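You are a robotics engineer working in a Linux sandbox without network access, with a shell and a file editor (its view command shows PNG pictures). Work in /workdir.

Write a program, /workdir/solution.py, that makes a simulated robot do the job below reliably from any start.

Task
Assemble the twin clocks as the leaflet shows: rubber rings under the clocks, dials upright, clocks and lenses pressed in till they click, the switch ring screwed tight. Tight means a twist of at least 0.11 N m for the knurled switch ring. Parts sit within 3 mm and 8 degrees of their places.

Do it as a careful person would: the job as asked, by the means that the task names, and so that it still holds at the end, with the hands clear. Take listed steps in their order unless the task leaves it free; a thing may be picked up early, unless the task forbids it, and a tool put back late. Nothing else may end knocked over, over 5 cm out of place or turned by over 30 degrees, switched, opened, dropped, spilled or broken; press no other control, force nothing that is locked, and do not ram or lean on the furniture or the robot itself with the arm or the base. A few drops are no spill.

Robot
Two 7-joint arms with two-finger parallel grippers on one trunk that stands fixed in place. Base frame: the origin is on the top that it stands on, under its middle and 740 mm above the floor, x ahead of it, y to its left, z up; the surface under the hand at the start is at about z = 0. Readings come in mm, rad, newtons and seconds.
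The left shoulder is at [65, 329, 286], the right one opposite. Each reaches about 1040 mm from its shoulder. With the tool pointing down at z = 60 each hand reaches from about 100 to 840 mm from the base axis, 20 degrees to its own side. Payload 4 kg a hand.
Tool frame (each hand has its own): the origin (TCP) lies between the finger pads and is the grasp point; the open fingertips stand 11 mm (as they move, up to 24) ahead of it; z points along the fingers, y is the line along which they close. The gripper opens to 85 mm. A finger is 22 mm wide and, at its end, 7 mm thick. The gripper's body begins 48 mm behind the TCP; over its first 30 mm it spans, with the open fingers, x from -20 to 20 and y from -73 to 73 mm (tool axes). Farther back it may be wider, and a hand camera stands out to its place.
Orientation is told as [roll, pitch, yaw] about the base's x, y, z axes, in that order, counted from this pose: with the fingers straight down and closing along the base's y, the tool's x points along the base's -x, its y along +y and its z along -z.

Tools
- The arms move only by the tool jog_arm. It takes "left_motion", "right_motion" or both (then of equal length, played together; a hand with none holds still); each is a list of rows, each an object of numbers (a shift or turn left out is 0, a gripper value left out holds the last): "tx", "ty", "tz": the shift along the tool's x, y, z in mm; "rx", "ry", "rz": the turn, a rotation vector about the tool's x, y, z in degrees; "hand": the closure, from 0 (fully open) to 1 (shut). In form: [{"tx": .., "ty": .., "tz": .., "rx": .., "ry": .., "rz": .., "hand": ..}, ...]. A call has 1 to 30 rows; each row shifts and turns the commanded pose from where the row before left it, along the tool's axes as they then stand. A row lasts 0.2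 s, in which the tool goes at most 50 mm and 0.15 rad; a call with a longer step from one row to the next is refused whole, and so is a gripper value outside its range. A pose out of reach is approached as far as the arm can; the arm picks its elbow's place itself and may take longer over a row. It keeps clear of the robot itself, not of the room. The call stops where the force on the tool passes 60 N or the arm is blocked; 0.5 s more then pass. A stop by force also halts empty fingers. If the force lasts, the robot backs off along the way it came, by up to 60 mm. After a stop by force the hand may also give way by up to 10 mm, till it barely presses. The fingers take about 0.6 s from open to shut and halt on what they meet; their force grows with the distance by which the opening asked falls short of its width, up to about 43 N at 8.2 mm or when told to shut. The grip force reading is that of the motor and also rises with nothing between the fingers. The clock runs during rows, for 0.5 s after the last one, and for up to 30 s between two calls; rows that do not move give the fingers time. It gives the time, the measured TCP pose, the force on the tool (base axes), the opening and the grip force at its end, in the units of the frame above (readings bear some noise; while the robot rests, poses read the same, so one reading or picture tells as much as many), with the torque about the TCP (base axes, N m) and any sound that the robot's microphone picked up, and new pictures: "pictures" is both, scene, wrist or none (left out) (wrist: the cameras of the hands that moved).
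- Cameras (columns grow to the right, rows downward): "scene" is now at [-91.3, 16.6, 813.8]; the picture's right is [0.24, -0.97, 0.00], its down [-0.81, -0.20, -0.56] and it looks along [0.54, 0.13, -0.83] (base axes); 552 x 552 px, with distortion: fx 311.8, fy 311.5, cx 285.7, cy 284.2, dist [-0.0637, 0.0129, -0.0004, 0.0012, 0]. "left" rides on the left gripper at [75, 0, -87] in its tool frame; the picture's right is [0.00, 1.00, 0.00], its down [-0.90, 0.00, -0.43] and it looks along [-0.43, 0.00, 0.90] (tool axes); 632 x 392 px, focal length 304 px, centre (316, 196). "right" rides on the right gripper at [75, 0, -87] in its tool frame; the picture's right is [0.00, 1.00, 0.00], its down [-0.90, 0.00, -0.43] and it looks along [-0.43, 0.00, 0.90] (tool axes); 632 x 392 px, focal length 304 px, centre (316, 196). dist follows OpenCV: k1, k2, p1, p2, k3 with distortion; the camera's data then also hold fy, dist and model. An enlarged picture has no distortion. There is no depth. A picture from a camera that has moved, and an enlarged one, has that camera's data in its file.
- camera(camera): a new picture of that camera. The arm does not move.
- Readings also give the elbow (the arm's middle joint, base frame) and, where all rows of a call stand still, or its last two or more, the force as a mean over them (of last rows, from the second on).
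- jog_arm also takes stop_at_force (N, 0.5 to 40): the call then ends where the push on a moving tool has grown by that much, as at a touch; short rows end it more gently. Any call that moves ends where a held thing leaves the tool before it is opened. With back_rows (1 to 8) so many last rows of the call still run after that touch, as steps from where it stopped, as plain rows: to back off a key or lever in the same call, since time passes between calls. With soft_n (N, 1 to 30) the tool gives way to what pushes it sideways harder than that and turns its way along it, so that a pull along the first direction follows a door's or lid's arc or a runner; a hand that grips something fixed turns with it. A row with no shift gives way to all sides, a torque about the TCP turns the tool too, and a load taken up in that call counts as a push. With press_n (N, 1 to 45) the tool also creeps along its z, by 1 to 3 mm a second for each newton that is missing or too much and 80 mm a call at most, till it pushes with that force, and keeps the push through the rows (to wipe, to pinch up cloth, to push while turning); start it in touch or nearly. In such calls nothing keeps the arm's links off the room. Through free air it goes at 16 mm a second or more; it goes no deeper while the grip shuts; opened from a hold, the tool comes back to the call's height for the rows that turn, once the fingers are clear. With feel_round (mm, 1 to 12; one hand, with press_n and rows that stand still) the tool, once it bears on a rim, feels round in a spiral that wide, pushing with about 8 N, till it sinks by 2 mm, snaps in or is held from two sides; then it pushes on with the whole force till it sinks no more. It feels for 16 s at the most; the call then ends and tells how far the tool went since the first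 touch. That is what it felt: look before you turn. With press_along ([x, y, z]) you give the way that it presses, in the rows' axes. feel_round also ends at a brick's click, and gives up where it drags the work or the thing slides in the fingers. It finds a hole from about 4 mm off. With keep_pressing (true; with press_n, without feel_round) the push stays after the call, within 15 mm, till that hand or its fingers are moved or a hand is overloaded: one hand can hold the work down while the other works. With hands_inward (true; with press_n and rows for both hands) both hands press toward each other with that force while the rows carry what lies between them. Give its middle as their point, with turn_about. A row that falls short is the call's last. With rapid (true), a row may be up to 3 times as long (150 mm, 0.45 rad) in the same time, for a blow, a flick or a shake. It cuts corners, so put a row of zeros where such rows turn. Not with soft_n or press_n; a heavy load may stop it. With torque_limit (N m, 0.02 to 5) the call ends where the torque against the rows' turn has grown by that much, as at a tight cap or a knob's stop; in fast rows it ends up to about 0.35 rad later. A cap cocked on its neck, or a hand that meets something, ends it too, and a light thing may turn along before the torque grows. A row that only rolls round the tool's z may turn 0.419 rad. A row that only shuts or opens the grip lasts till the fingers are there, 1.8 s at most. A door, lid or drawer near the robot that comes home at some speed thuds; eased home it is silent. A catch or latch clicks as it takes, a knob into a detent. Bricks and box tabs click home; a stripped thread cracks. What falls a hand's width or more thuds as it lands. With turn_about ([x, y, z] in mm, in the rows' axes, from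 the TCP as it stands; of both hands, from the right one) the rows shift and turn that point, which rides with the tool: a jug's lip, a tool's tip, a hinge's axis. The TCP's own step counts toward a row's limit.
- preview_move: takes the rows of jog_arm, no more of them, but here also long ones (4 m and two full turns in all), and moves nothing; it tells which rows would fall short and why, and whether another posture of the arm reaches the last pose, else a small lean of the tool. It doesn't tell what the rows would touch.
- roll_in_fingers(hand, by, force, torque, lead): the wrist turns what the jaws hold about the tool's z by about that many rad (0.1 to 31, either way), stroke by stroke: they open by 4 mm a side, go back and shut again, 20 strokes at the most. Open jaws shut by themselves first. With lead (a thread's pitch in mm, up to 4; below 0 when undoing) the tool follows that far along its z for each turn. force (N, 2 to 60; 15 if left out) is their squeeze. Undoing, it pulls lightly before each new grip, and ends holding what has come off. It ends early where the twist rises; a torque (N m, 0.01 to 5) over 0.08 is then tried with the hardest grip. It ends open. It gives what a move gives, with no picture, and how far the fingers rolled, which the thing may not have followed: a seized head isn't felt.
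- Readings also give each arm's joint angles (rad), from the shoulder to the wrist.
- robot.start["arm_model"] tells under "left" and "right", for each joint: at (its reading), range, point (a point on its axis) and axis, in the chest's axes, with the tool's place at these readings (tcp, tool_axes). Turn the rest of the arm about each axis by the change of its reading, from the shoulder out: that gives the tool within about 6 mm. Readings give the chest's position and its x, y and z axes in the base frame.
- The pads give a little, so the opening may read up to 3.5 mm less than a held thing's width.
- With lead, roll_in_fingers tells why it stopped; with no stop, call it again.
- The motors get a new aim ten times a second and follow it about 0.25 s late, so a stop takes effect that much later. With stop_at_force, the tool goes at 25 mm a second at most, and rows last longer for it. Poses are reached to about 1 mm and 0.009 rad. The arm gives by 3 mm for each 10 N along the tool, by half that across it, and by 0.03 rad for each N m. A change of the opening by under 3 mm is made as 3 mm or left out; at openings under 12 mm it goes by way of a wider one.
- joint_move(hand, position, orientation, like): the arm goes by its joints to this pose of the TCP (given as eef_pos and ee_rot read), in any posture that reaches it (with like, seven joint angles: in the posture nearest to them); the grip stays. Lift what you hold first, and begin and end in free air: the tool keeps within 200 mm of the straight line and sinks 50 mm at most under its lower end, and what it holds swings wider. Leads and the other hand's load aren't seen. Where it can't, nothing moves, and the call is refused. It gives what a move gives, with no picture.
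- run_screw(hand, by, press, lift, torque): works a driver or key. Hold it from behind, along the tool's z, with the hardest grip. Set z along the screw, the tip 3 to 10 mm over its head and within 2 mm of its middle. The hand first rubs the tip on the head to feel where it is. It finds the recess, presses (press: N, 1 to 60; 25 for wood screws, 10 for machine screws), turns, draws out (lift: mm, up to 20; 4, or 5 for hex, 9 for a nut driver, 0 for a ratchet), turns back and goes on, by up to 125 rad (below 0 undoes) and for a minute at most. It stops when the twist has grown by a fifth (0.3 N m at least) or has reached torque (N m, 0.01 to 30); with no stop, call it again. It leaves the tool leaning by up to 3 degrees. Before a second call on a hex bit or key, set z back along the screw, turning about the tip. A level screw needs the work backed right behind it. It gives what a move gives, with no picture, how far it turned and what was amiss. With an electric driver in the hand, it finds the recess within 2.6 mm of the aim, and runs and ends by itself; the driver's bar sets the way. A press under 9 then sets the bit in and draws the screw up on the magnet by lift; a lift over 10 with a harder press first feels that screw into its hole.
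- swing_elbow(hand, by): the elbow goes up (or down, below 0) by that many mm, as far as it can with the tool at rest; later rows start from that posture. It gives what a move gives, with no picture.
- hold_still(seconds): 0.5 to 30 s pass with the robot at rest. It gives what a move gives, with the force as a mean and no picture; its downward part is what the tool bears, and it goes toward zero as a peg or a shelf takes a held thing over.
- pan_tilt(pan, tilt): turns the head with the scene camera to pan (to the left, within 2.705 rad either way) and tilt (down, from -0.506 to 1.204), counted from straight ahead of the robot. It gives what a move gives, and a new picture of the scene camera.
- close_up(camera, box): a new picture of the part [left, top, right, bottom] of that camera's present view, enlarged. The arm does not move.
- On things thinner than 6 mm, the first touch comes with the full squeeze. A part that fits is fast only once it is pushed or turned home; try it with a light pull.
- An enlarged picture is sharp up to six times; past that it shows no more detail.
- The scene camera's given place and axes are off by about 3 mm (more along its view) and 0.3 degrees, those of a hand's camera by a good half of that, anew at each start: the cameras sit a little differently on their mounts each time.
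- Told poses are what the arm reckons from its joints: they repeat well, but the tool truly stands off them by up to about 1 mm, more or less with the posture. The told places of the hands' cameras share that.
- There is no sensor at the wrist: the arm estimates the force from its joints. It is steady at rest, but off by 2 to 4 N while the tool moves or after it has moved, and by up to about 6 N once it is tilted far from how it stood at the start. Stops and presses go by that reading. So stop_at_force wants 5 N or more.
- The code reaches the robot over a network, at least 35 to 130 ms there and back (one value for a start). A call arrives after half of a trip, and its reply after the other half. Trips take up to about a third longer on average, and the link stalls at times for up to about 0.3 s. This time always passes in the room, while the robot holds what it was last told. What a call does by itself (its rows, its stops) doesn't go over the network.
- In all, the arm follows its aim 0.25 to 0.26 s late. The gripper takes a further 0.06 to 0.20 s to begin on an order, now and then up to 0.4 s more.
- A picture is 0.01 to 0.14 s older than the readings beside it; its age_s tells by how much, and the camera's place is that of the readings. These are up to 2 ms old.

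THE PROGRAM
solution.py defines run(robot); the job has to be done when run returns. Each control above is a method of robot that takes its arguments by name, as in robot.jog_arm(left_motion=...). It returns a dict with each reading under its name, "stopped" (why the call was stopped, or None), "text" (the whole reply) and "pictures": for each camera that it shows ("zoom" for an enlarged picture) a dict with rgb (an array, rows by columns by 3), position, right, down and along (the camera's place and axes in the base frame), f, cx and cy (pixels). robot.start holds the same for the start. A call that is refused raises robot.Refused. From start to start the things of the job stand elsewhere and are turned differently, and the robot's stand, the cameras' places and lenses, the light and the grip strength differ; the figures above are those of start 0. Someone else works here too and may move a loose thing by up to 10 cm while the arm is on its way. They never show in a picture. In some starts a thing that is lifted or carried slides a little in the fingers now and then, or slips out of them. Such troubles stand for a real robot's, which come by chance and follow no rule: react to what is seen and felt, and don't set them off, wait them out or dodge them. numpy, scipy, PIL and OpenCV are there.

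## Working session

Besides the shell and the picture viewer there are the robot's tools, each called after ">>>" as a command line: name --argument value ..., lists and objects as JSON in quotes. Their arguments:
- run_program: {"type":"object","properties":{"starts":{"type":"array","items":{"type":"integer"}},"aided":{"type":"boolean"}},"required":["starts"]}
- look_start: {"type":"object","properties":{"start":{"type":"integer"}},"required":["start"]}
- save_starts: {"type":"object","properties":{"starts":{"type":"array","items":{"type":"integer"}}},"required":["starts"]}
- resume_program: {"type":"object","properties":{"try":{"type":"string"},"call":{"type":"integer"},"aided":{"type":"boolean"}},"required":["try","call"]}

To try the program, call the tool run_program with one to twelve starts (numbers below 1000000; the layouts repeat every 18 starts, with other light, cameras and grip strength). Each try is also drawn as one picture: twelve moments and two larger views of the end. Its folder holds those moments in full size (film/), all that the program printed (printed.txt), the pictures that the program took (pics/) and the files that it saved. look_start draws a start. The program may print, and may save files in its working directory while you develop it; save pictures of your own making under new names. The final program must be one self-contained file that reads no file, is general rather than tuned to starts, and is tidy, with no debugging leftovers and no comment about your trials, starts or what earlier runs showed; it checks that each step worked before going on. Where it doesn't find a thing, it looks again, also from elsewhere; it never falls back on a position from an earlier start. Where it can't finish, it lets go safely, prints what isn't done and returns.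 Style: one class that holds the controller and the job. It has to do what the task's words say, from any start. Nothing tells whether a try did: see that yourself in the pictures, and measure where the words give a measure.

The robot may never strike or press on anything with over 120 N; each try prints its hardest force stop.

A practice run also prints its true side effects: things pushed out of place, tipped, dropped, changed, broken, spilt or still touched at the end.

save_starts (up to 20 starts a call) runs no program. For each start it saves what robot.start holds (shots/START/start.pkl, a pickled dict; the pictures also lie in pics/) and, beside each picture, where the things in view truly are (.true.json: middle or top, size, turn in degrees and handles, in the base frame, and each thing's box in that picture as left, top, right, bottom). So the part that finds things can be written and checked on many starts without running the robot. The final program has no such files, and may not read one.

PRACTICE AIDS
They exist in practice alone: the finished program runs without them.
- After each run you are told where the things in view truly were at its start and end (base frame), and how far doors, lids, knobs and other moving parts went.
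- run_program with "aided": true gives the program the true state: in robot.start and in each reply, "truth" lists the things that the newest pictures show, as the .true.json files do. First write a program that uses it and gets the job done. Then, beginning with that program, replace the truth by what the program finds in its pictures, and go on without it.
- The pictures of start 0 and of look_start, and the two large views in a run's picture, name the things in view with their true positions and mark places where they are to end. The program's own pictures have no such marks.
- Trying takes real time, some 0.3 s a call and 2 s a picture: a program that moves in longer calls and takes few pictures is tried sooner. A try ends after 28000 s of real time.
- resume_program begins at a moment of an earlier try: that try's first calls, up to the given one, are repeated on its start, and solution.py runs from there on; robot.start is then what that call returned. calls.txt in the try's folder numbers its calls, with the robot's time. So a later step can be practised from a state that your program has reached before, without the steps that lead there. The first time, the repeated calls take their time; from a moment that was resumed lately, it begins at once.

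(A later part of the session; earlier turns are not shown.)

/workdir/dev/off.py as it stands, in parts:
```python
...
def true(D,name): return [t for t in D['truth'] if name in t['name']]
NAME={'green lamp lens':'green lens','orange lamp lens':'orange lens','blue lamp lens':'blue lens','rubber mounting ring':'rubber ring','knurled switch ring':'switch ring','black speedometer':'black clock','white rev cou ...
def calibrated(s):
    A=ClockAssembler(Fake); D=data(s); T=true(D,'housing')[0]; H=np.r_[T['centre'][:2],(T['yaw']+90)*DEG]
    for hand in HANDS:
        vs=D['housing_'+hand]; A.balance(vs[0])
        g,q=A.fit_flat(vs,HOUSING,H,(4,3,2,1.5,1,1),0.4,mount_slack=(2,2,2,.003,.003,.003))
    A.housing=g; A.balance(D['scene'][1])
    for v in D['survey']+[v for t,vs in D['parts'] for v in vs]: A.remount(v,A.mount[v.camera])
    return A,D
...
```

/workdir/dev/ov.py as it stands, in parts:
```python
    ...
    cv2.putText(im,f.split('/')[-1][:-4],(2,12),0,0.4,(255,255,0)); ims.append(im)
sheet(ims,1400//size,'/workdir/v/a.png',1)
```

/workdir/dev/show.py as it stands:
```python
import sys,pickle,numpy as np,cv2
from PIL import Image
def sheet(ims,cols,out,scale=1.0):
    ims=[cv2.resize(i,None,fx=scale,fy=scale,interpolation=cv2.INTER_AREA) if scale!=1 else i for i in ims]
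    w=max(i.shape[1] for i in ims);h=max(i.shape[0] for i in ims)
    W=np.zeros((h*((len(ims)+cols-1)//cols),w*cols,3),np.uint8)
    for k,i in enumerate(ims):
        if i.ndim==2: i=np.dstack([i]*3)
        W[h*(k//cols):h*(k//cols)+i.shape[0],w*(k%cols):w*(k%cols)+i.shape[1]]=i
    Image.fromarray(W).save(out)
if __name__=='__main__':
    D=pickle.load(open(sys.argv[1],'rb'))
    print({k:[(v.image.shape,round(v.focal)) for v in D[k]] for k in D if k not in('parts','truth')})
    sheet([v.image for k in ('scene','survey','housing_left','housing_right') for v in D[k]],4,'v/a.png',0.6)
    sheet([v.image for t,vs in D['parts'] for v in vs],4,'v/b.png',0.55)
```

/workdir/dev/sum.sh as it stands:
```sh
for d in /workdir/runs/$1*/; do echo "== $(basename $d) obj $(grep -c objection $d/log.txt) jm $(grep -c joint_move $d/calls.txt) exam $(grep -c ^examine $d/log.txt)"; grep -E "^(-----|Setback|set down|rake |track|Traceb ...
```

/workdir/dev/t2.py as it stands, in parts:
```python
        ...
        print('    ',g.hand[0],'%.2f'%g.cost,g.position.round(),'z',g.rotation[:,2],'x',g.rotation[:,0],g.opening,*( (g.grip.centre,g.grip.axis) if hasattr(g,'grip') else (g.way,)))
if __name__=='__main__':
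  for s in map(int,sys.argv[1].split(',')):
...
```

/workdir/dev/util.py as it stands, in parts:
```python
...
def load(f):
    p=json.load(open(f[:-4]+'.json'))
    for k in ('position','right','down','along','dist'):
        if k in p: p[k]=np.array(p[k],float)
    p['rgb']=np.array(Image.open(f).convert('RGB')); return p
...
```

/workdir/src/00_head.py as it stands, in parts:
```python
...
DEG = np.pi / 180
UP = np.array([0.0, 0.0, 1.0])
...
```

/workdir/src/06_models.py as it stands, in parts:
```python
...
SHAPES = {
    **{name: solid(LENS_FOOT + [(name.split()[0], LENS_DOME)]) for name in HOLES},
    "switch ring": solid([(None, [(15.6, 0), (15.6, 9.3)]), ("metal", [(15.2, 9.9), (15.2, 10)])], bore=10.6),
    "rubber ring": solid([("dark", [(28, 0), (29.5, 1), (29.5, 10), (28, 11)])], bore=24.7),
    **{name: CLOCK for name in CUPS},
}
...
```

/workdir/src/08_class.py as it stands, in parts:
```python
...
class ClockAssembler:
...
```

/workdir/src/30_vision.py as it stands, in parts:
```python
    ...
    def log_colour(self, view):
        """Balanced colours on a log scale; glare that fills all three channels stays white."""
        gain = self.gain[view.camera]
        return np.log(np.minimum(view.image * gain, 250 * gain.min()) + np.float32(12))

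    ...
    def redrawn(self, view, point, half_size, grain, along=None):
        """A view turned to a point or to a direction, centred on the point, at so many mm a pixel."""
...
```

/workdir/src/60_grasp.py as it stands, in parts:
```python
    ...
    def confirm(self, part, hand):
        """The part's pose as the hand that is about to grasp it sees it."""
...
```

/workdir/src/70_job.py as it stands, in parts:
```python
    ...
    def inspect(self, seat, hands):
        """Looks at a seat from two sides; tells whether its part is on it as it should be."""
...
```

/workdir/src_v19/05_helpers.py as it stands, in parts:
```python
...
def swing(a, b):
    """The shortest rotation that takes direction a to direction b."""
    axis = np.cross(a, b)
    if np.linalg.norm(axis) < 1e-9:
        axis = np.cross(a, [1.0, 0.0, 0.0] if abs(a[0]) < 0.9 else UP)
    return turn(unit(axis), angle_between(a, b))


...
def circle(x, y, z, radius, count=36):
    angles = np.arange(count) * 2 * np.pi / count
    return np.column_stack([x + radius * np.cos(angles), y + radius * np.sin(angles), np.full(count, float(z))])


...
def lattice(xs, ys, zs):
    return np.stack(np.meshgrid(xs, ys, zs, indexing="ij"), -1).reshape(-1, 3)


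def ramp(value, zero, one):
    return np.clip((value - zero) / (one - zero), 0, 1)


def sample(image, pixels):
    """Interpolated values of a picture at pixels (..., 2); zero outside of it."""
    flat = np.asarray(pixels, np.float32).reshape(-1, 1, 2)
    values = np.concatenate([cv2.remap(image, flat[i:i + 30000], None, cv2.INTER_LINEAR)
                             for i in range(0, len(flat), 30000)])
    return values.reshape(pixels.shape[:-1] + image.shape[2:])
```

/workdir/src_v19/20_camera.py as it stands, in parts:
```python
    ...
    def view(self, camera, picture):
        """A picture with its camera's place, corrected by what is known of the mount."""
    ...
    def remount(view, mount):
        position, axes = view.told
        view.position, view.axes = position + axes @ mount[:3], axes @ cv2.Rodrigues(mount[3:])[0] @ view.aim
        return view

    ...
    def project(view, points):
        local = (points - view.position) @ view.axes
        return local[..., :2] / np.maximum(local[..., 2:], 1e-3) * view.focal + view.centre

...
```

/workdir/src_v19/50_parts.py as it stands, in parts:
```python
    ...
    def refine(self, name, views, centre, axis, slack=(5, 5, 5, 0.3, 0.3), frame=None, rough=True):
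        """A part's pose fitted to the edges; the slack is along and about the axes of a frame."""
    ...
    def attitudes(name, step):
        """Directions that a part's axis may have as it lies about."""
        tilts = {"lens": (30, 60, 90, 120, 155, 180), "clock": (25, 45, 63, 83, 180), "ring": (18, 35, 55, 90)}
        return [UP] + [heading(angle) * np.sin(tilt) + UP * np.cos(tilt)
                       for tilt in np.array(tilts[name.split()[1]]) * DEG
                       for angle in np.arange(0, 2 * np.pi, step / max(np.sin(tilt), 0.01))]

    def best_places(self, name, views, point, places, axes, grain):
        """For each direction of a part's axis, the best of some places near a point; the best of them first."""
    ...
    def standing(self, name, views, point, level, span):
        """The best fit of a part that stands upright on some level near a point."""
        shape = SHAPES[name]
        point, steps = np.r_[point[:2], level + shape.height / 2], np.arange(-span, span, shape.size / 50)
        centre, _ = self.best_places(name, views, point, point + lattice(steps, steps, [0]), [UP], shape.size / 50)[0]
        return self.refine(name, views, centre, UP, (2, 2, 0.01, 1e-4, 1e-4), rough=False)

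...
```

```bash
cd /workdir; sh dev/sum.sh 024; cut -c1-240 runs/024_start3/log.txt | sed -n '/^----- switch/,/^----- rubber/p' | grep -v "objection\|^width" | head -90
```

```text
== 024_start14 obj 1 jm 0 exam 8
[green 45] [orange 86] [blue 130] [switch 178] [rubber 313] [rubber 354] [black 398] [white 439] 
== 024_start16 obj 0 jm 0 exam 8
[green 44] [orange 83] [blue 125] [switch 171] [rubber 317] [rubber 355] [black 395] [white 437] 
== 024_start17 obj 34 jm 0 exam 12

   Setback: the right camera's pictures of the housing do not agree  [green 79] [orange 117] [blue 162] 
   set down at [324.48 280.04  18.  ] tool z [-0.35  0.35 -0.87] axis [-0. -0.  1.] [blue 216] 
   Setback: the right: row 1 (right hand): the held thing left the tool;  [blue 246] [switch 286] [rubber 419] [rubber 458] 
   set down at [265.6  -38.36  18.  ] tool z [ 0.13  0.08 -0.99] axis [-0.  0.  1.] [rubber 509] [black 548] [white 589] 
== 024_start20 obj 24 jm 2 exam 14
[green 42] 
   Setback: the fingers met something on their way to the green lens  [green 82] 
   Setback: the fingers met something on their way to the green lens  [green 133] 
   set down at [ 304.96 -195.66   18.  ] tool z [-0.15 -0.47 -0.87] axis [0. 0. 1.] [green 190] [orange 237] 
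   set down at [ 289.96 -195.63   18.  ] tool z [ 0.17 -0.62 -0.77] axis [-0.  0.  1.] [orange 287] [blue 329] [switch 368] 
   Setback: the left: row 4 (left hand): the held thing left the tool;  [switch 396] 
   Setback: the left: row 4 (left hand): the held thing left the tool;  [switch 426] [rubber 566] [rubber 599] [black 635] [white 677] 
== 024_start26 obj 11 jm 1 exam 11
[green 58] [orange 95] [blue 137] [switch 185] [rubber 319] [rubber 358] 
   set down at [ 223.45 -112.37   18.  ] tool z [ 0.15  0.09 -0.98] axis [-0. -0.  1.] [rubber 420] [black 460] 
   Setback: the left: row 2 (left hand): the held thing left the tool;  [black 509] [white 521] 
== 024_start3 obj 4 jm 5 exam 69
[green 47] [orange 85] [blue 128] 
   set down at [320.44  10.45  18.  ] tool z [ 0.    0.34 -0.94] axis [-0.  0.  1.] [blue 170] [switch 206] 
   Setback: the right: row 4 (right hand): the held thing left the tool;  [switch 234] 
   Setback: the switch ring is not home  [switch 457] 
   Setback: the switch ring is not home  [switch 865] 
   Setback: the right: row 4 (right hand): the held thing left the tool;  [switch 1090] 
   Setback: no switch ring is to be seen  [switch 1180] 
   Setback: no switch ring is to be seen  [switch 1270] 
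   Setback: no switch ring is to be seen  [switch 1366] 
   Setback: no switch ring is to be seen  [switch 1465] 
   Setback: no switch ring is to be seen  [switch 1555] 
   Setback: no switch ring is to be seen  [switch 1645] 
   Setback: no switch ring is to be seen  [switch 1734] 
   Setback: no switch ring is to be seen  [rubber 1836] [rubber 1870] [black 1904] [white 1942] 
----- switch ring 206.0
survey [-0.07 -0.16  0.  ] 0.87
examine switch ring [267.67 -29.57  25.  ] -> [265.65 -29.75  23.  ] [0. 0. 1.] [0.77 0.45 0.71 0.4 ]
options 30 ['r0.8', 'r0.8', 'r0.8', 'r0.8']
grasp right [ 0.    0.   20.41] [ 0.  0. -1.] tool z [-0. -0. -1.] x [-0.46  0.89 -0.  ] 48 0.75
confirm [ 0.22  0.25 -0.  ] [0.62 0.43] 0.12
closed 31.9 31.5 [0.0, -0.4, 0.7]
Setback: the right arm was stopped on its way: stopped in row 4 (right hand): the held thing left the tool; the commanded pose is now the measured one 
recover width 0.0 [265.9 -29.3 125. ] []
----- switch ring 234.9
survey [-0.07 -0.19  0.  ] 0.87
examine switch ring [238.85 -40.16  25.  ] -> [237.5  -40.32  23.  ] [0. 0. 1.] [0.71 0.45 0.51 0.4 ]
options 30 ['r0.8', 'r0.8', 'r0.8', 'r0.8']
grasp right [ 0.    0.   20.41] [ 0.  0. -1.] tool z [-0. -0. -1.] x [-0.24  0.97 -0.  ] 48 0.82
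confirm [-0.14 -0.16 -0.  ] [0.54 0.43] 0.12
closed 31.7 31.1 [-0.2, -1.4, 0.5]
sight seat [ 0.26 -0.02 -0.03] 0.88
in hand [-0.22  0.06 -0.3 ] [0.46 0.34] lower [-0.02  0.01  4.01] 0.58
   askew [0.15 0.09 0.3 ] 7.82 0.79
   TRUE [-0.32  0.07 -0.2 ] tilt 180 yaw -68.0
enter foot 89.2 90.0 [  0.29   0.   -76.09] [-0.7, -1.9, 2.4] []
press 8 {} [252.  151.4 111.2] [  0.4    0.   -76.09] [-2.7, -3.7, 8.6] []
pressed foot 86.1 86.0
roll [251.7 150.2 108.2] ['fingers rolled: 10.001']
roll [251.7 150.1 108.4] ['fingers rolled: 10.001']
roll [252.4 149.5 109.1] ['fingers rolled: 10.001']
roll [251.9 149.2 110.8] ['fingers rolled: 10.001']
Setback: the switch ring is not home 
----- switch ring 457.6
survey [-0.29 -0.16  0.  ] 0.86
examine switch ring [252.01 150.59  91.  ] -> [252.07 150.5   92.5 ] [-0. -0.  1.] [0.69 0.44 0.67 0.39]
roll [252.5 151.  112.9] ['fingers rolled: 10.001']
roll [252.5 149.4 113. ] ['fingers rolled: 10.001']
roll [252.3 149.6 114.2] ['fingers rolled: 10.001']
roll [252.2 150.9 115. ] ['fingers rolled: 10.001']
options 30 ['r0.0', 'r0.0', 'r0.0', 'r0.0']
grasp right [ 0.    0.   20.41] [ 0.  0. -1.] tool z [ 0.  0. -1.] x [ 0.91 -0.41  0.  ] 48 0.0
confirm [ 0.29  0.07 -0.  ] [0.7  0.43] 0.0
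closed 30.7 31.4 [-0.4, 0.0, -0.3]
track [-0.68 -0.2  -0.  ] 0.79 [0.74 0.68 0.03] 0.71
sight seat [-0.68 -0.2  -0.09] 0.79
in hand [ 0.04  0.21 -0.41] [0.4  0.36] lower [-0.    0.05  8.88] 0.44
   askew [-0.47  0.26  0.06] 0.13 0.76
   TRUE [-1.29  0.05  0.99] tilt 180 yaw 21.0
   touch [-0.53 -0.2   6.91] [0.6, -1.2, 1.5] stopped in row 5 (right hand): the force on the tool changed by as much as was asked; the commanded pose now lies on the row's line, as far along as t
enter foot 90.51 90.0 [  0.     0.4  156.07] [2.9, -1.8, 4.0] []
press 8 {} [251.9 150.6 113.2] [ -0.11   0.34 156.07] [1.8, -4.6, 7.2] []
pressed foot 87.91 86.0
roll [250.9 150.4 113.2] ['fingers rolled: 10.001']
roll [251.6 149.7 114.3] ['fingers rolled: 10.001']
roll [251.9 149.7 115.6] ['fingers rolled: 10.001']
roll [254.3 149.9 120.2] ['fingers rolled: 3.142', 'stopped: the grip shut on nothing']
Setback: the switch ring is not home 
----- switch ring 865.1
survey [-0.17  0.38 -0.  ] 0.88
examine switch ring [251.33 150.5   91.  ] -> [251.62 151.28  92.5 ] [-0. -0.  1.] [0.77 0.45 0.67 0.39]
roll [252.1 150.2 112.8] ['fingers rolled: 10.001']
roll [251.9 151.  112.2] ['fingers rolled: 10.001']
roll [251.9 149.7 112.3] ['fingers rolled: 10.001']
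roll [252.1 150.4 113.8] ['fingers rolled: 10.001']
options 30 ['r0.0', 'r0.0', 'r0.0', 'r0.0']
grasp right [ 0.    0.   20.41] [ 0.  0. -1.] tool z [ 0.  0. -1.] x [ 0.96 -0.29 -0.  ] 48 0.0
confirm [ 0.81 -0.82 -0.  ] [0.62 0.44] 0.0
closed 31.7 31.6 [1.0, -2.0, 0.0]
Setback: the right arm was stopped on its way: stopped in row 4 (right hand): the held thing left the tool; the commanded pose is now the measured one 
recover width 0.0 [252.6 150.3 195.2] []
----- switch ring 1090.3
survey [-0.11  0.33 -0.  ] 0.87
examine switch ring [251.33 150.5   91.  ] -> [250.53 146.23  92.5 ] [ 0. -0.  1.] [0.28 0.44 0.23 0.3  0.29 0.44]
survey [-0.1   0.32 -0.  ] 0.87
unfold left [-1.642, 0.253, -1.025, 1.934, 0.241, 1.087, 2.431]
examine switch ring [359.32 421.77  25.  ] -> [371.13 418.68  12.9 ] [-0.27 -0.96 -0.04] [0.39 0.   0.25 0.09]
survey [-0.11  0.3  -0.  ] 0.87
examine switch ring [360.77 369.14  25.  ] -> [344.94 377.48  33.53] [-0.79 -0.25  0.56] [0.18 0.16 0.49 0.  ]
examine switch ring [611.19 611.25   7.  ] -> [592.17 615.37  26.78] [-1.   -0.   -0.05] [0.47 0.   0.08 0.02]
examine switch ring [360.8  400.72  25.  ] -> [343.94 380.94  32.83] [-0.79 -0.21  0.58] [0.5  0.   0.16 0.15]
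examine switch ring [343.45 293.07  25.  ] -> [349.81 302.93  23.  ] [-0.  0.  1.] [0.2  0.17 0.18 0.15]
examine switch ring [363.72 308.98  25.  ] -> [358.05 307.35  23.  ] [-0. -0.  1.] [0.19 0.17 0.2  0.15]
Setback: no switch ring is to be seen 
----- switch ring 1180.6
survey [-0.07  0.3  -0.  ] 0.87
examine switch ring [251.33 150.5   91.  ] -> [250.81 146.44  92.5 ] [0. 0. 1.] [0.28 0.44 0.23 0.3  0.27 0.44]
survey [-0.08  0.33 -0.  ] 0.87
unfold right [-1.651, 0.253, -1.035, 1.937, 0.243, 1.086, 2.436]
examine switch ring [351.24 422.13  25.  ] -> [369.27 419.37  15.45] [-0.32 -0.95 -0.07] [0.34 0.   0.46 0.  ]
survey [-0.06  0.29 -0.  ] 0.87
examine switch ring [360.2  369.49  25.  ] -> [343.39 383.96  33.22] [-0.8  -0.02  0.6 ] [0.16 0.17 0.51 0.  ]
examine switch ring [610.83 611.18   7.  ] -> [592.38 606.9   26.74] [-1.   -0.01 -0.06] [0.48 0.   0.06 0.02]
examine switch ring [343.46 293.07  25.  ] -> [349.81 303.26  23.  ] [ 0. -0.  1.] [0.19 0.17 0.18 0.16]
examine switch ring [372.29 422.1   25.  ] -> [371.53 401.59  35.17] [0.6  0.6  0.53] [0.38 0.   0.22 0.13]
```

```bash
cd /workdir && ls runs/024_start3/*.pkl | sed -n 16,30p | xargs -n1 basename | tr '\n' ' '; cat > dev/t3.py <<'E'
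from off import *
A=ClockAssembler(Fake); ims=[]
for f in sorted(glob.glob('/workdir/runs/024_start3/*.pkl'))+sorted(glob.glob('/workdir/runs/024_start14/*.pkl')):
    v,w=pickle.load(open(f,'rb'))
    if isinstance(w,tuple) or w.name!='switch ring': continue
    n=A.redrawn(v,w.centre,24,0.18)
    im=np.ascontiguousarray(n.image.clip(0,255).astype(np.uint8)); cv2.putText(im,f[18:-4],(2,12),0,0.4,(255,255,0))
    ims.append(im)
sheet(ims,5,'/workdir/v/a.png',1)
E
cd dev && python t3.py; ls ../runs/024_start3/pics | wc -l; ls ../runs/024_start3/pics | head -5
```

```text
016_inspect.pkl 017_inspect.pkl 018_confirm.pkl 019_confirm.pkl 020_seat.pkl 021_inhand.pkl 022_confirm.pkl 023_seat.pkl 024_inhand.pkl 025_confirm.pkl 026_confirm.pkl 027_seat.pkl 028_inhand.pkl 029_inspect.pkl 030_inspect.pkl 728
000_left.json
000_left.png
000_right.json
000_right.png
000_scene.json
```

View /workdir/v/a.png

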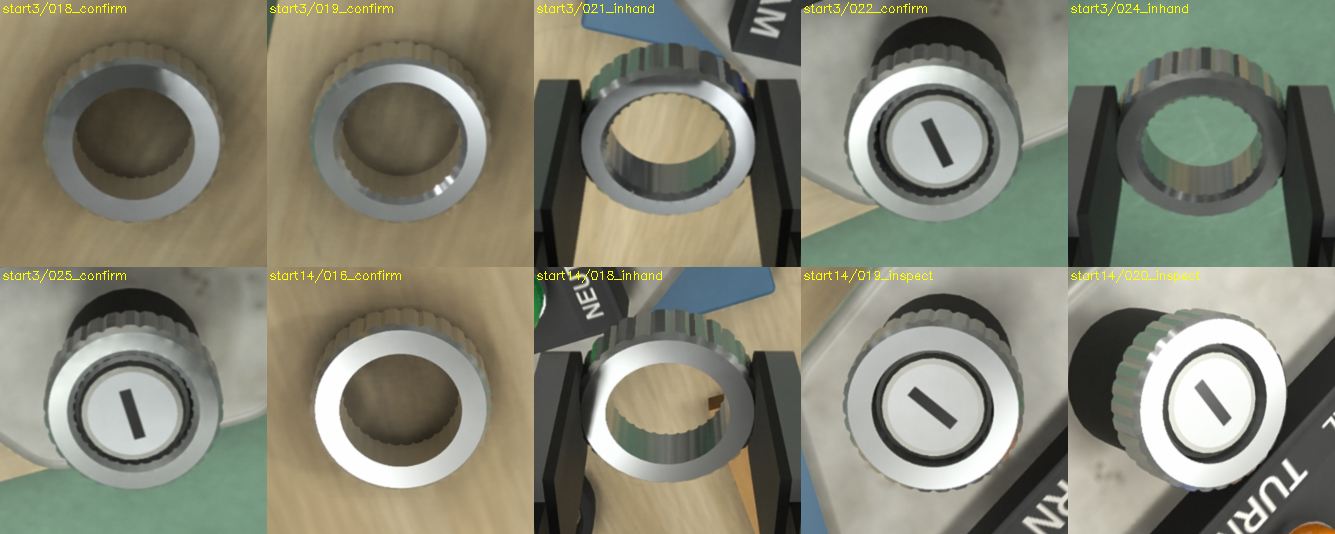

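```bash
cd /workdir && cat > dev/t3.py <<'E'
from off import *
A=ClockAssembler(Fake); ims=[]
for f in sorted(glob.glob('/workdir/runs/022_start5/*.pkl')):
    v,w=pickle.load(open(f,'rb'))
    if isinstance(w,tuple) or w.name!='rubber ring': continue
    n=A.redrawn(v,w.centre,36,0.27)
    im=np.ascontiguousarray((255*(n.image/255).clip(0,1)**0.45).astype(np.uint8)); cv2.putText(im,f[18:-4],(2,12),0,0.4,(255,255,0))
    ims.append(im)
sheet(ims,5,'/workdir/v/a.png',1)
E
cd dev && python t3.py; ls /workdir/v /workdir/*.png 2>/dev/null | head -40
```

```text
/workdir/v:
a.png
b.png
scenes0.png
scenes1.png
scenes2.png
```

View /workdir/v/a.png

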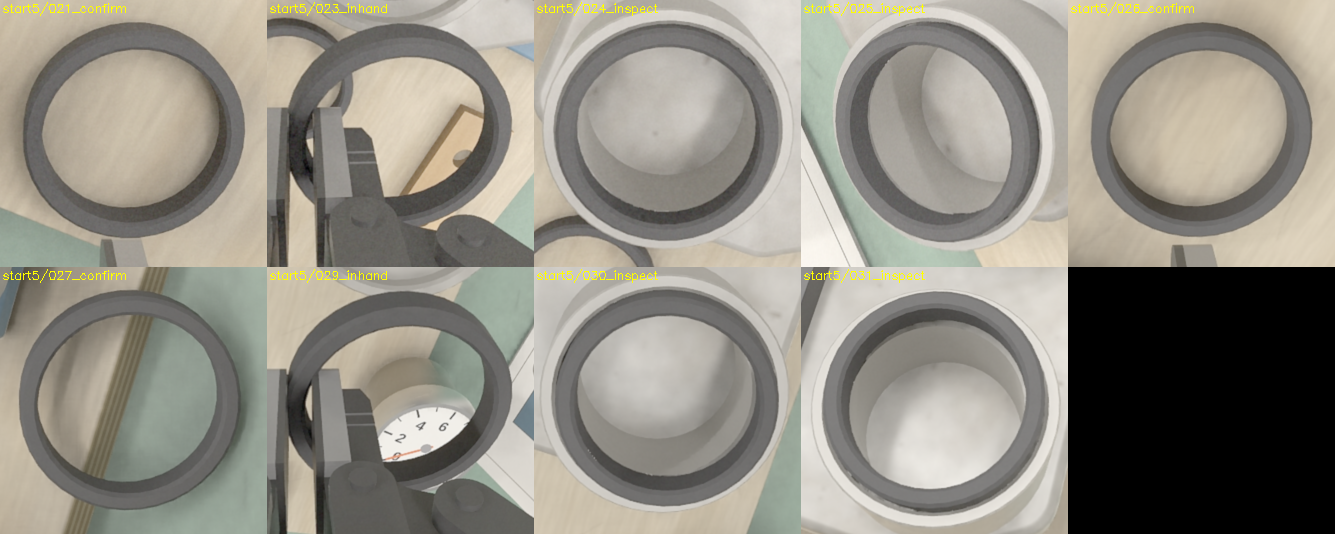

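```bash
cd /workdir && cat > dev/pics.py <<'E'
from off import *
import json
def load(run,k,cam=None,mount=None):
    f=glob.glob(f'/workdir/runs/{run}/pics/{k:03d}_*.png')[0]; J=json.load(open(f[:-4]+'.json'))
    return f,cv2.imread(f)[...,::-1],J
if __name__=='__main__':
    run=sys.argv[1]; ims=[]
    for f in sorted(glob.glob(f'/workdir/runs/{run}/pics/*.png'))[int(sys.argv[2]):int(sys.argv[3])]:
        im=cv2.imread(f)[...,::-1]; im=np.ascontiguousarray(cv2.resize(im,(230,int(230*im.shape[0]/im.shape[1])),interpolation=cv2.INTER_AREA)[:143]); cv2.putText(im,f.split('/')[-1][:-4],(2,12),0,0.45,(255,255,0)); ims.append(im)
    sheet(ims,6,'/workdir/v/a.png',1)
E
cd dev && python pics.py 024_start3 48 96; cat ../runs/024_start3/pics/$(ls ../runs/024_start3/pics | grep json | sed -n 60p) | head -c 700
```

```text
{"position": [311.1, 12.9, 231.8], "right": [0.9561, 0.293, 0.0054], "down": [0.2621, -0.8631, 0.4317], "along": [0.1312, -0.4113, -0.902], "f": 850.1, "cx": 316.0, "cy": 253.3, "age_s": 0.024}
```

View /workdir/v/a.png

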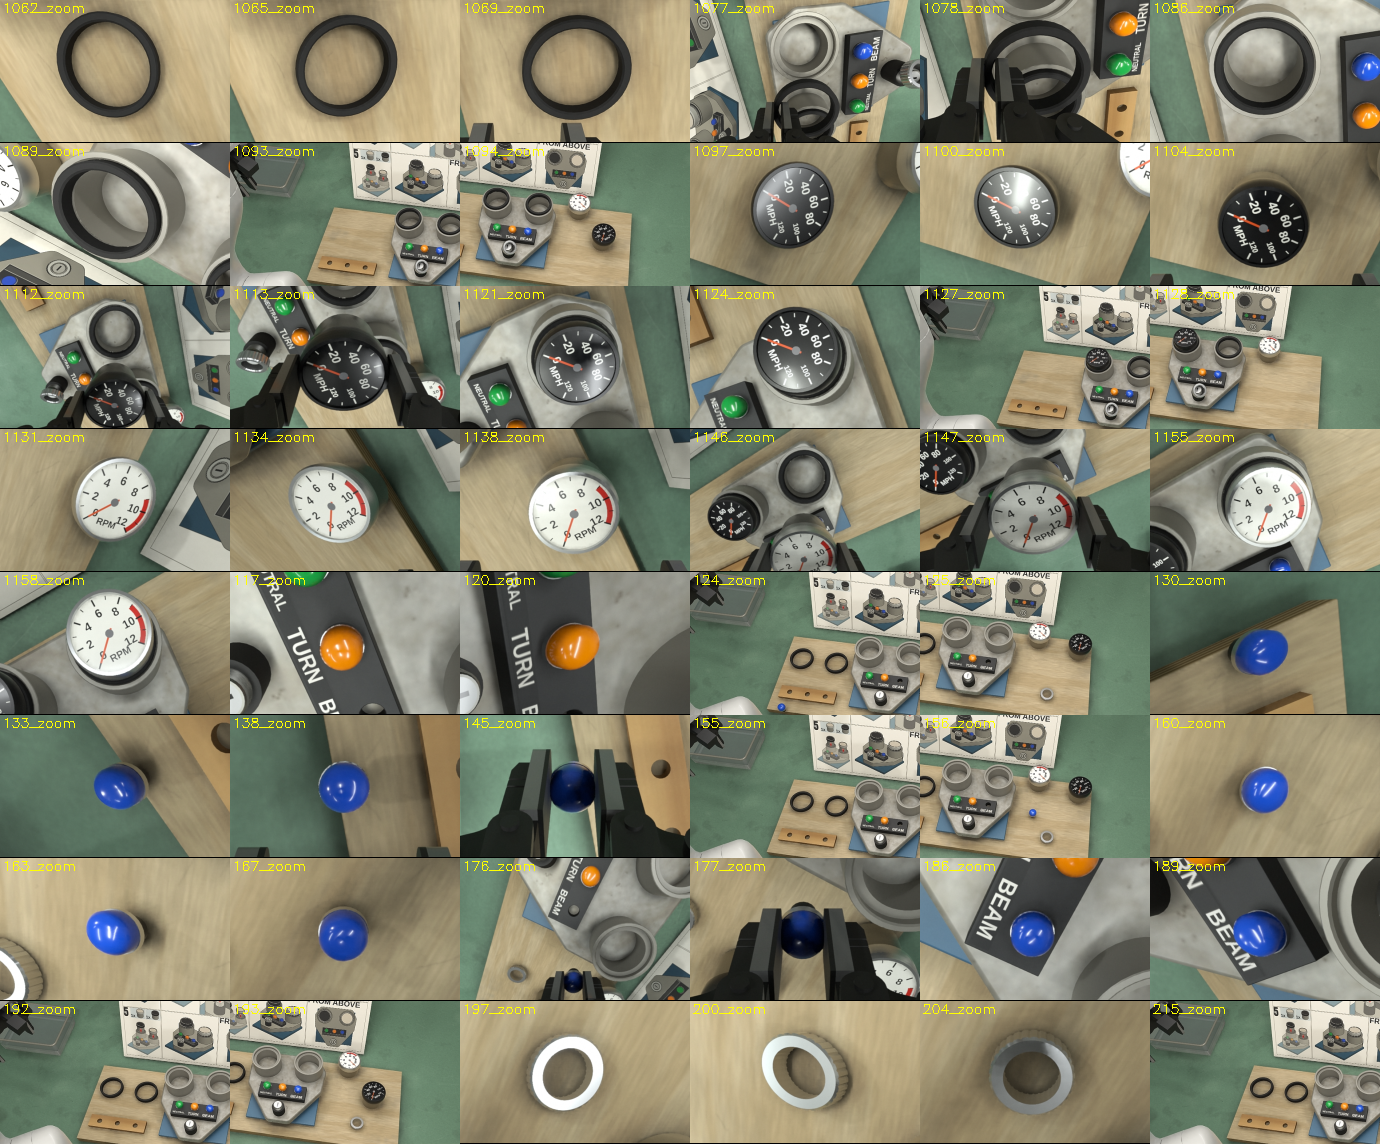

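```bash
cd /workdir && cat > dev/pics.py <<'E'
from off import *
import json
def files(run): return sorted(glob.glob(f'/workdir/runs/{run}/pics/*.png'),key=lambda f:int(f.split('/')[-1].split('_')[0]))
def load(A,run,k,cam):
    f=glob.glob(f'/workdir/runs/{run}/pics/{k:03d}_*.png')[0]; J=json.load(open(f[:-4]+'.json')); J['rgb']=cv2.imread(f)[...,::-1]
    v=A.view('scene',J); v.camera=cam; return A.remount(v,A.mount[cam])
def mounted(run):
    A=ClockAssembler(Fake)
    for f in glob.glob(f'/workdir/runs/{run}/*confirm.pkl'):
        v,_=pickle.load(open(f,'rb')); A.mount[v.camera]=np.r_[(v.position-v.told[0])@v.told[1], cv2.Rodrigues(v.told[1].T@v.axes)[0].ravel()]
    return A
if __name__=='__main__':
    run=sys.argv[1]; ims=[]; W=int(sys.argv[4]) if len(sys.argv)>4 else 230
    for f in files(run):
        if not int(sys.argv[2])<=int(f.split('/')[-1].split('_')[0])<=int(sys.argv[3]): continue
        im=cv2.imread(f)[...,::-1]
        if im.shape[0]==im.shape[1] and len(sys.argv)<6: continue
        im=np.ascontiguousarray(cv2.resize(im,(W,int(W*im.shape[0]/im.shape[1])),interpolation=cv2.INTER_AREA)); cv2.putText(im,f.split('/')[-1][:-4],(2,12),0,0.45,(255,255,0)); ims.append(im)
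    sheet(ims,1380//W,'/workdir/v/a.png',1)
E
cd dev && python pics.py 024_start3 215 365 275
```

```text
(no output)
```

View /workdir/v/a.png

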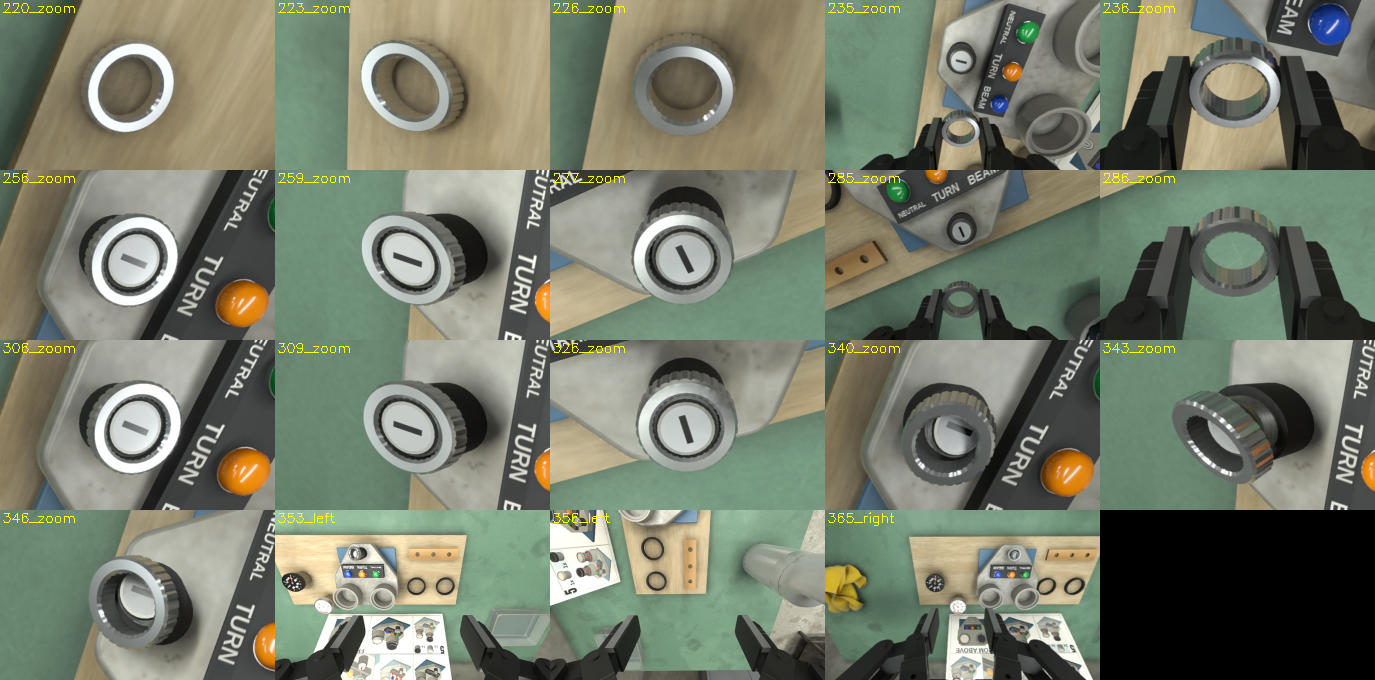

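```bash
cd /workdir && cat > dev/t3.py <<'E'
from pics import *
A=mounted('024_start3')
vs=[load(A,'024_start3',k,'right') for k in (340,343,346)]
name='switch ring'; point=np.array([251.3,150.5,91.])
for views in (vs[:2],vs):
    grain = SHAPES[name].size / 20; steps = np.arange(-20, 20.1, 1.5 * grain)
    places = point + lattice(steps, steps, np.arange(-22, 22, 1.5 * grain))
    trials = A.best_places(name, views, point, places, A.attitudes(name, 18 * DEG), grain)
    for t in trials[:4]:
        f=A.refine(name,views,*t); print(f.centre,f.axis,f.scores.ravel(),f.score)
    f=A.standing(name,views,point,87.5,20); print('up',f.centre,f.scores.ravel(),f.score)

def mouth(self, views, ring):
    out=[]
    spokes = circle(0, 0, 0, 1, 48) @ swing(UP, ring.axis).T
    radii = np.arange(9.6, 13.3, 0.1)
    for view in views:
        face = ring.centre + 5*ring.axis
        v = self.redrawn(view, face, 18, 0.12)
        colour = sample(self.log_colour(v), self.project(v, face + radii[:, None, None] * spokes))
        c = np.linalg.norm(colour[4:] - colour[:-4], axis=2)   # radii[2:-2] x spokes
        clear = ramp(c, 0.05, 0.2)
        # outermost clear peak
        peak=(c[1:-1]>=c[2:])&(c[1:-1]>=c[:-2])&(c[1:-1]>0.1)
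        r=np.where(peak.any(0),(radii[3:-3,None]*peak).max(0),np.nan)
        d=(r[:24]+r[24:])/2
        out.append((np.nanmedian(d),np.isfinite(d).mean()))
    return np.array(out)
for ks,pt,lv in (((197,200,204),(266,-30,23),18),((220,223,226),(238,-40,23),18),((256,259,277),(252,150,91),86),((306,309,326),(252,150,91),86)):
    vs=[load(A,'024_start3',k,'right') for k in ks]
    f=A.standing(name,vs,np.array(pt,float),lv,8); print(ks,f.centre,mouth(A,vs,f).ravel())
for s in STARTS:
    A,D=calibrated(s)
    for t,vs in D['parts']:
        if 'switch' in t['name']:
            f=A.standing(name,vs[:2],np.array(t['centre']),18,8); print(s,mouth(A,vs,f).ravel())
for f in sorted(glob.glob('/workdir/runs/02[34]*/*inspect.pkl')):
    v,w=pickle.load(open(f,'rb'))
    if w.name==name: print(f[14:30],mouth(A,[v],w).ravel(),end='; ')
E
cd dev && python t3.py 2>&1 | grep -v Warn
```

```text
[250.99 148.03  90.33] [0.2  0.23 0.95] [0.32 0.38 0.24 0.4 ] 0.667387426999628
[250.08 148.59  88.72] [ 0.01 -0.04  1.  ] [0.35 0.42 0.25 0.31] 0.6670758732311338
[248.87 146.33  95.87] [-0.21 -0.47  0.86] [0.48 0.4  0.44 0.21] 0.7601077742518496
[248.64 148.64  89.03] [ 0.35 -0.02  0.94] [0.29 0.35 0.29 0.37] 0.6512236844778762
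up [248.35 148.69  92.5 ] [0.39 0.42 0.22 0.27] 0.6517921110722859
[248.56 146.3   96.39] [-0.17 -0.36  0.92] [0.54 0.43 0.35 0.24 0.56 0.41] 0.8427356611448036
[248.51 146.02  96.75] [-0.19 -0.43  0.88] [0.5  0.41 0.36 0.21 0.54 0.39] 0.807072574952175
[248.43 147.92  88.35] [ 0.32 -0.01  0.95] [0.27 0.36 0.3  0.37 0.27 0.45] 0.6741555095641029
[248.44 148.13  88.58] [ 0.31 -0.06  0.95] [0.29 0.36 0.26 0.36 0.28 0.45] 0.6680954219852531
up [251.96 148.2   92.5 ] [0.27 0.44 0.21 0.31 0.3  0.43] 0.651514115027637
(197, 200, 204) [265.76 -29.67  23.  ] [10.65  1.   10.7   1.   10.75  1.  ]
(220, 223, 226) [237.41 -40.41  23.  ] [11.7   1.   11.75  1.   11.8   1.  ]
(256, 259, 277) [251.77 150.15  91.  ] [11.7   1.   11.75  1.   11.7   1.  ]
(306, 309, 326) [251.7  150.88  91.  ] [11.7   1.   11.75  1.   11.75  1.  ]
0 [10.75  1.   10.65  1.  ]
1 [10.75  1.   10.75  0.79]
2 [10.75  1.   10.75  1.  ]
6 [10.75  1.   10.75  0.88]
7 [10.75  1.   10.7   1.  ]
8 [11.25  1.   10.8   0.96]
9 [10.75  1.   10.7   0.75]
10 [10.75  1.   10.7   1.  ]
11 [10.65  0.54 10.6   1.  ]
12 [10.65  1.   10.75  0.38]
13 [11.4  1.  10.8  1. ]
15 [10.75  1.   10.75  0.92]
17 [10.75  1.   10.6   1.  ]
023_start0/024_i [10.7  1. ]; 023_start0/025_i [10.65  1.  ]; 023_start11/024_ [10.65  0.96]; 023_start11/025_ [10.65  1.  ]; 023_start13/019_ [10.7  1. ]; 023_start13/020_ [10.65  1.  ]; 023_start2/023_i [10.67  1.  ]; 023_start2/024_i [10.65  1.  ]; 023_start7/019_i [10.65  1.  ]; 023_start7/020_i [10.7  1. ]; 023_start9/021_i [10.75  0.96]; 023_start9/022_i [10.65  1.  ]; 024_start14/019_ [10.75  1.  ]; 024_start14/020_ [10.7  1. ]; 024_start16/019_ [10.65  1.  ]; 024_start16/020_ [10.65  1.  ]; 024_start17/022_ [10.67  0.92]; 024_start17/023_ [10.65  1.  ]; 024_start20/027_ [10.7  1. ]; 024_start20/028_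 [10.65  1.  ]; 024_start26/019_ [10.7  1. ]; 024_start26/020_ [10.6   0.38]; 
```

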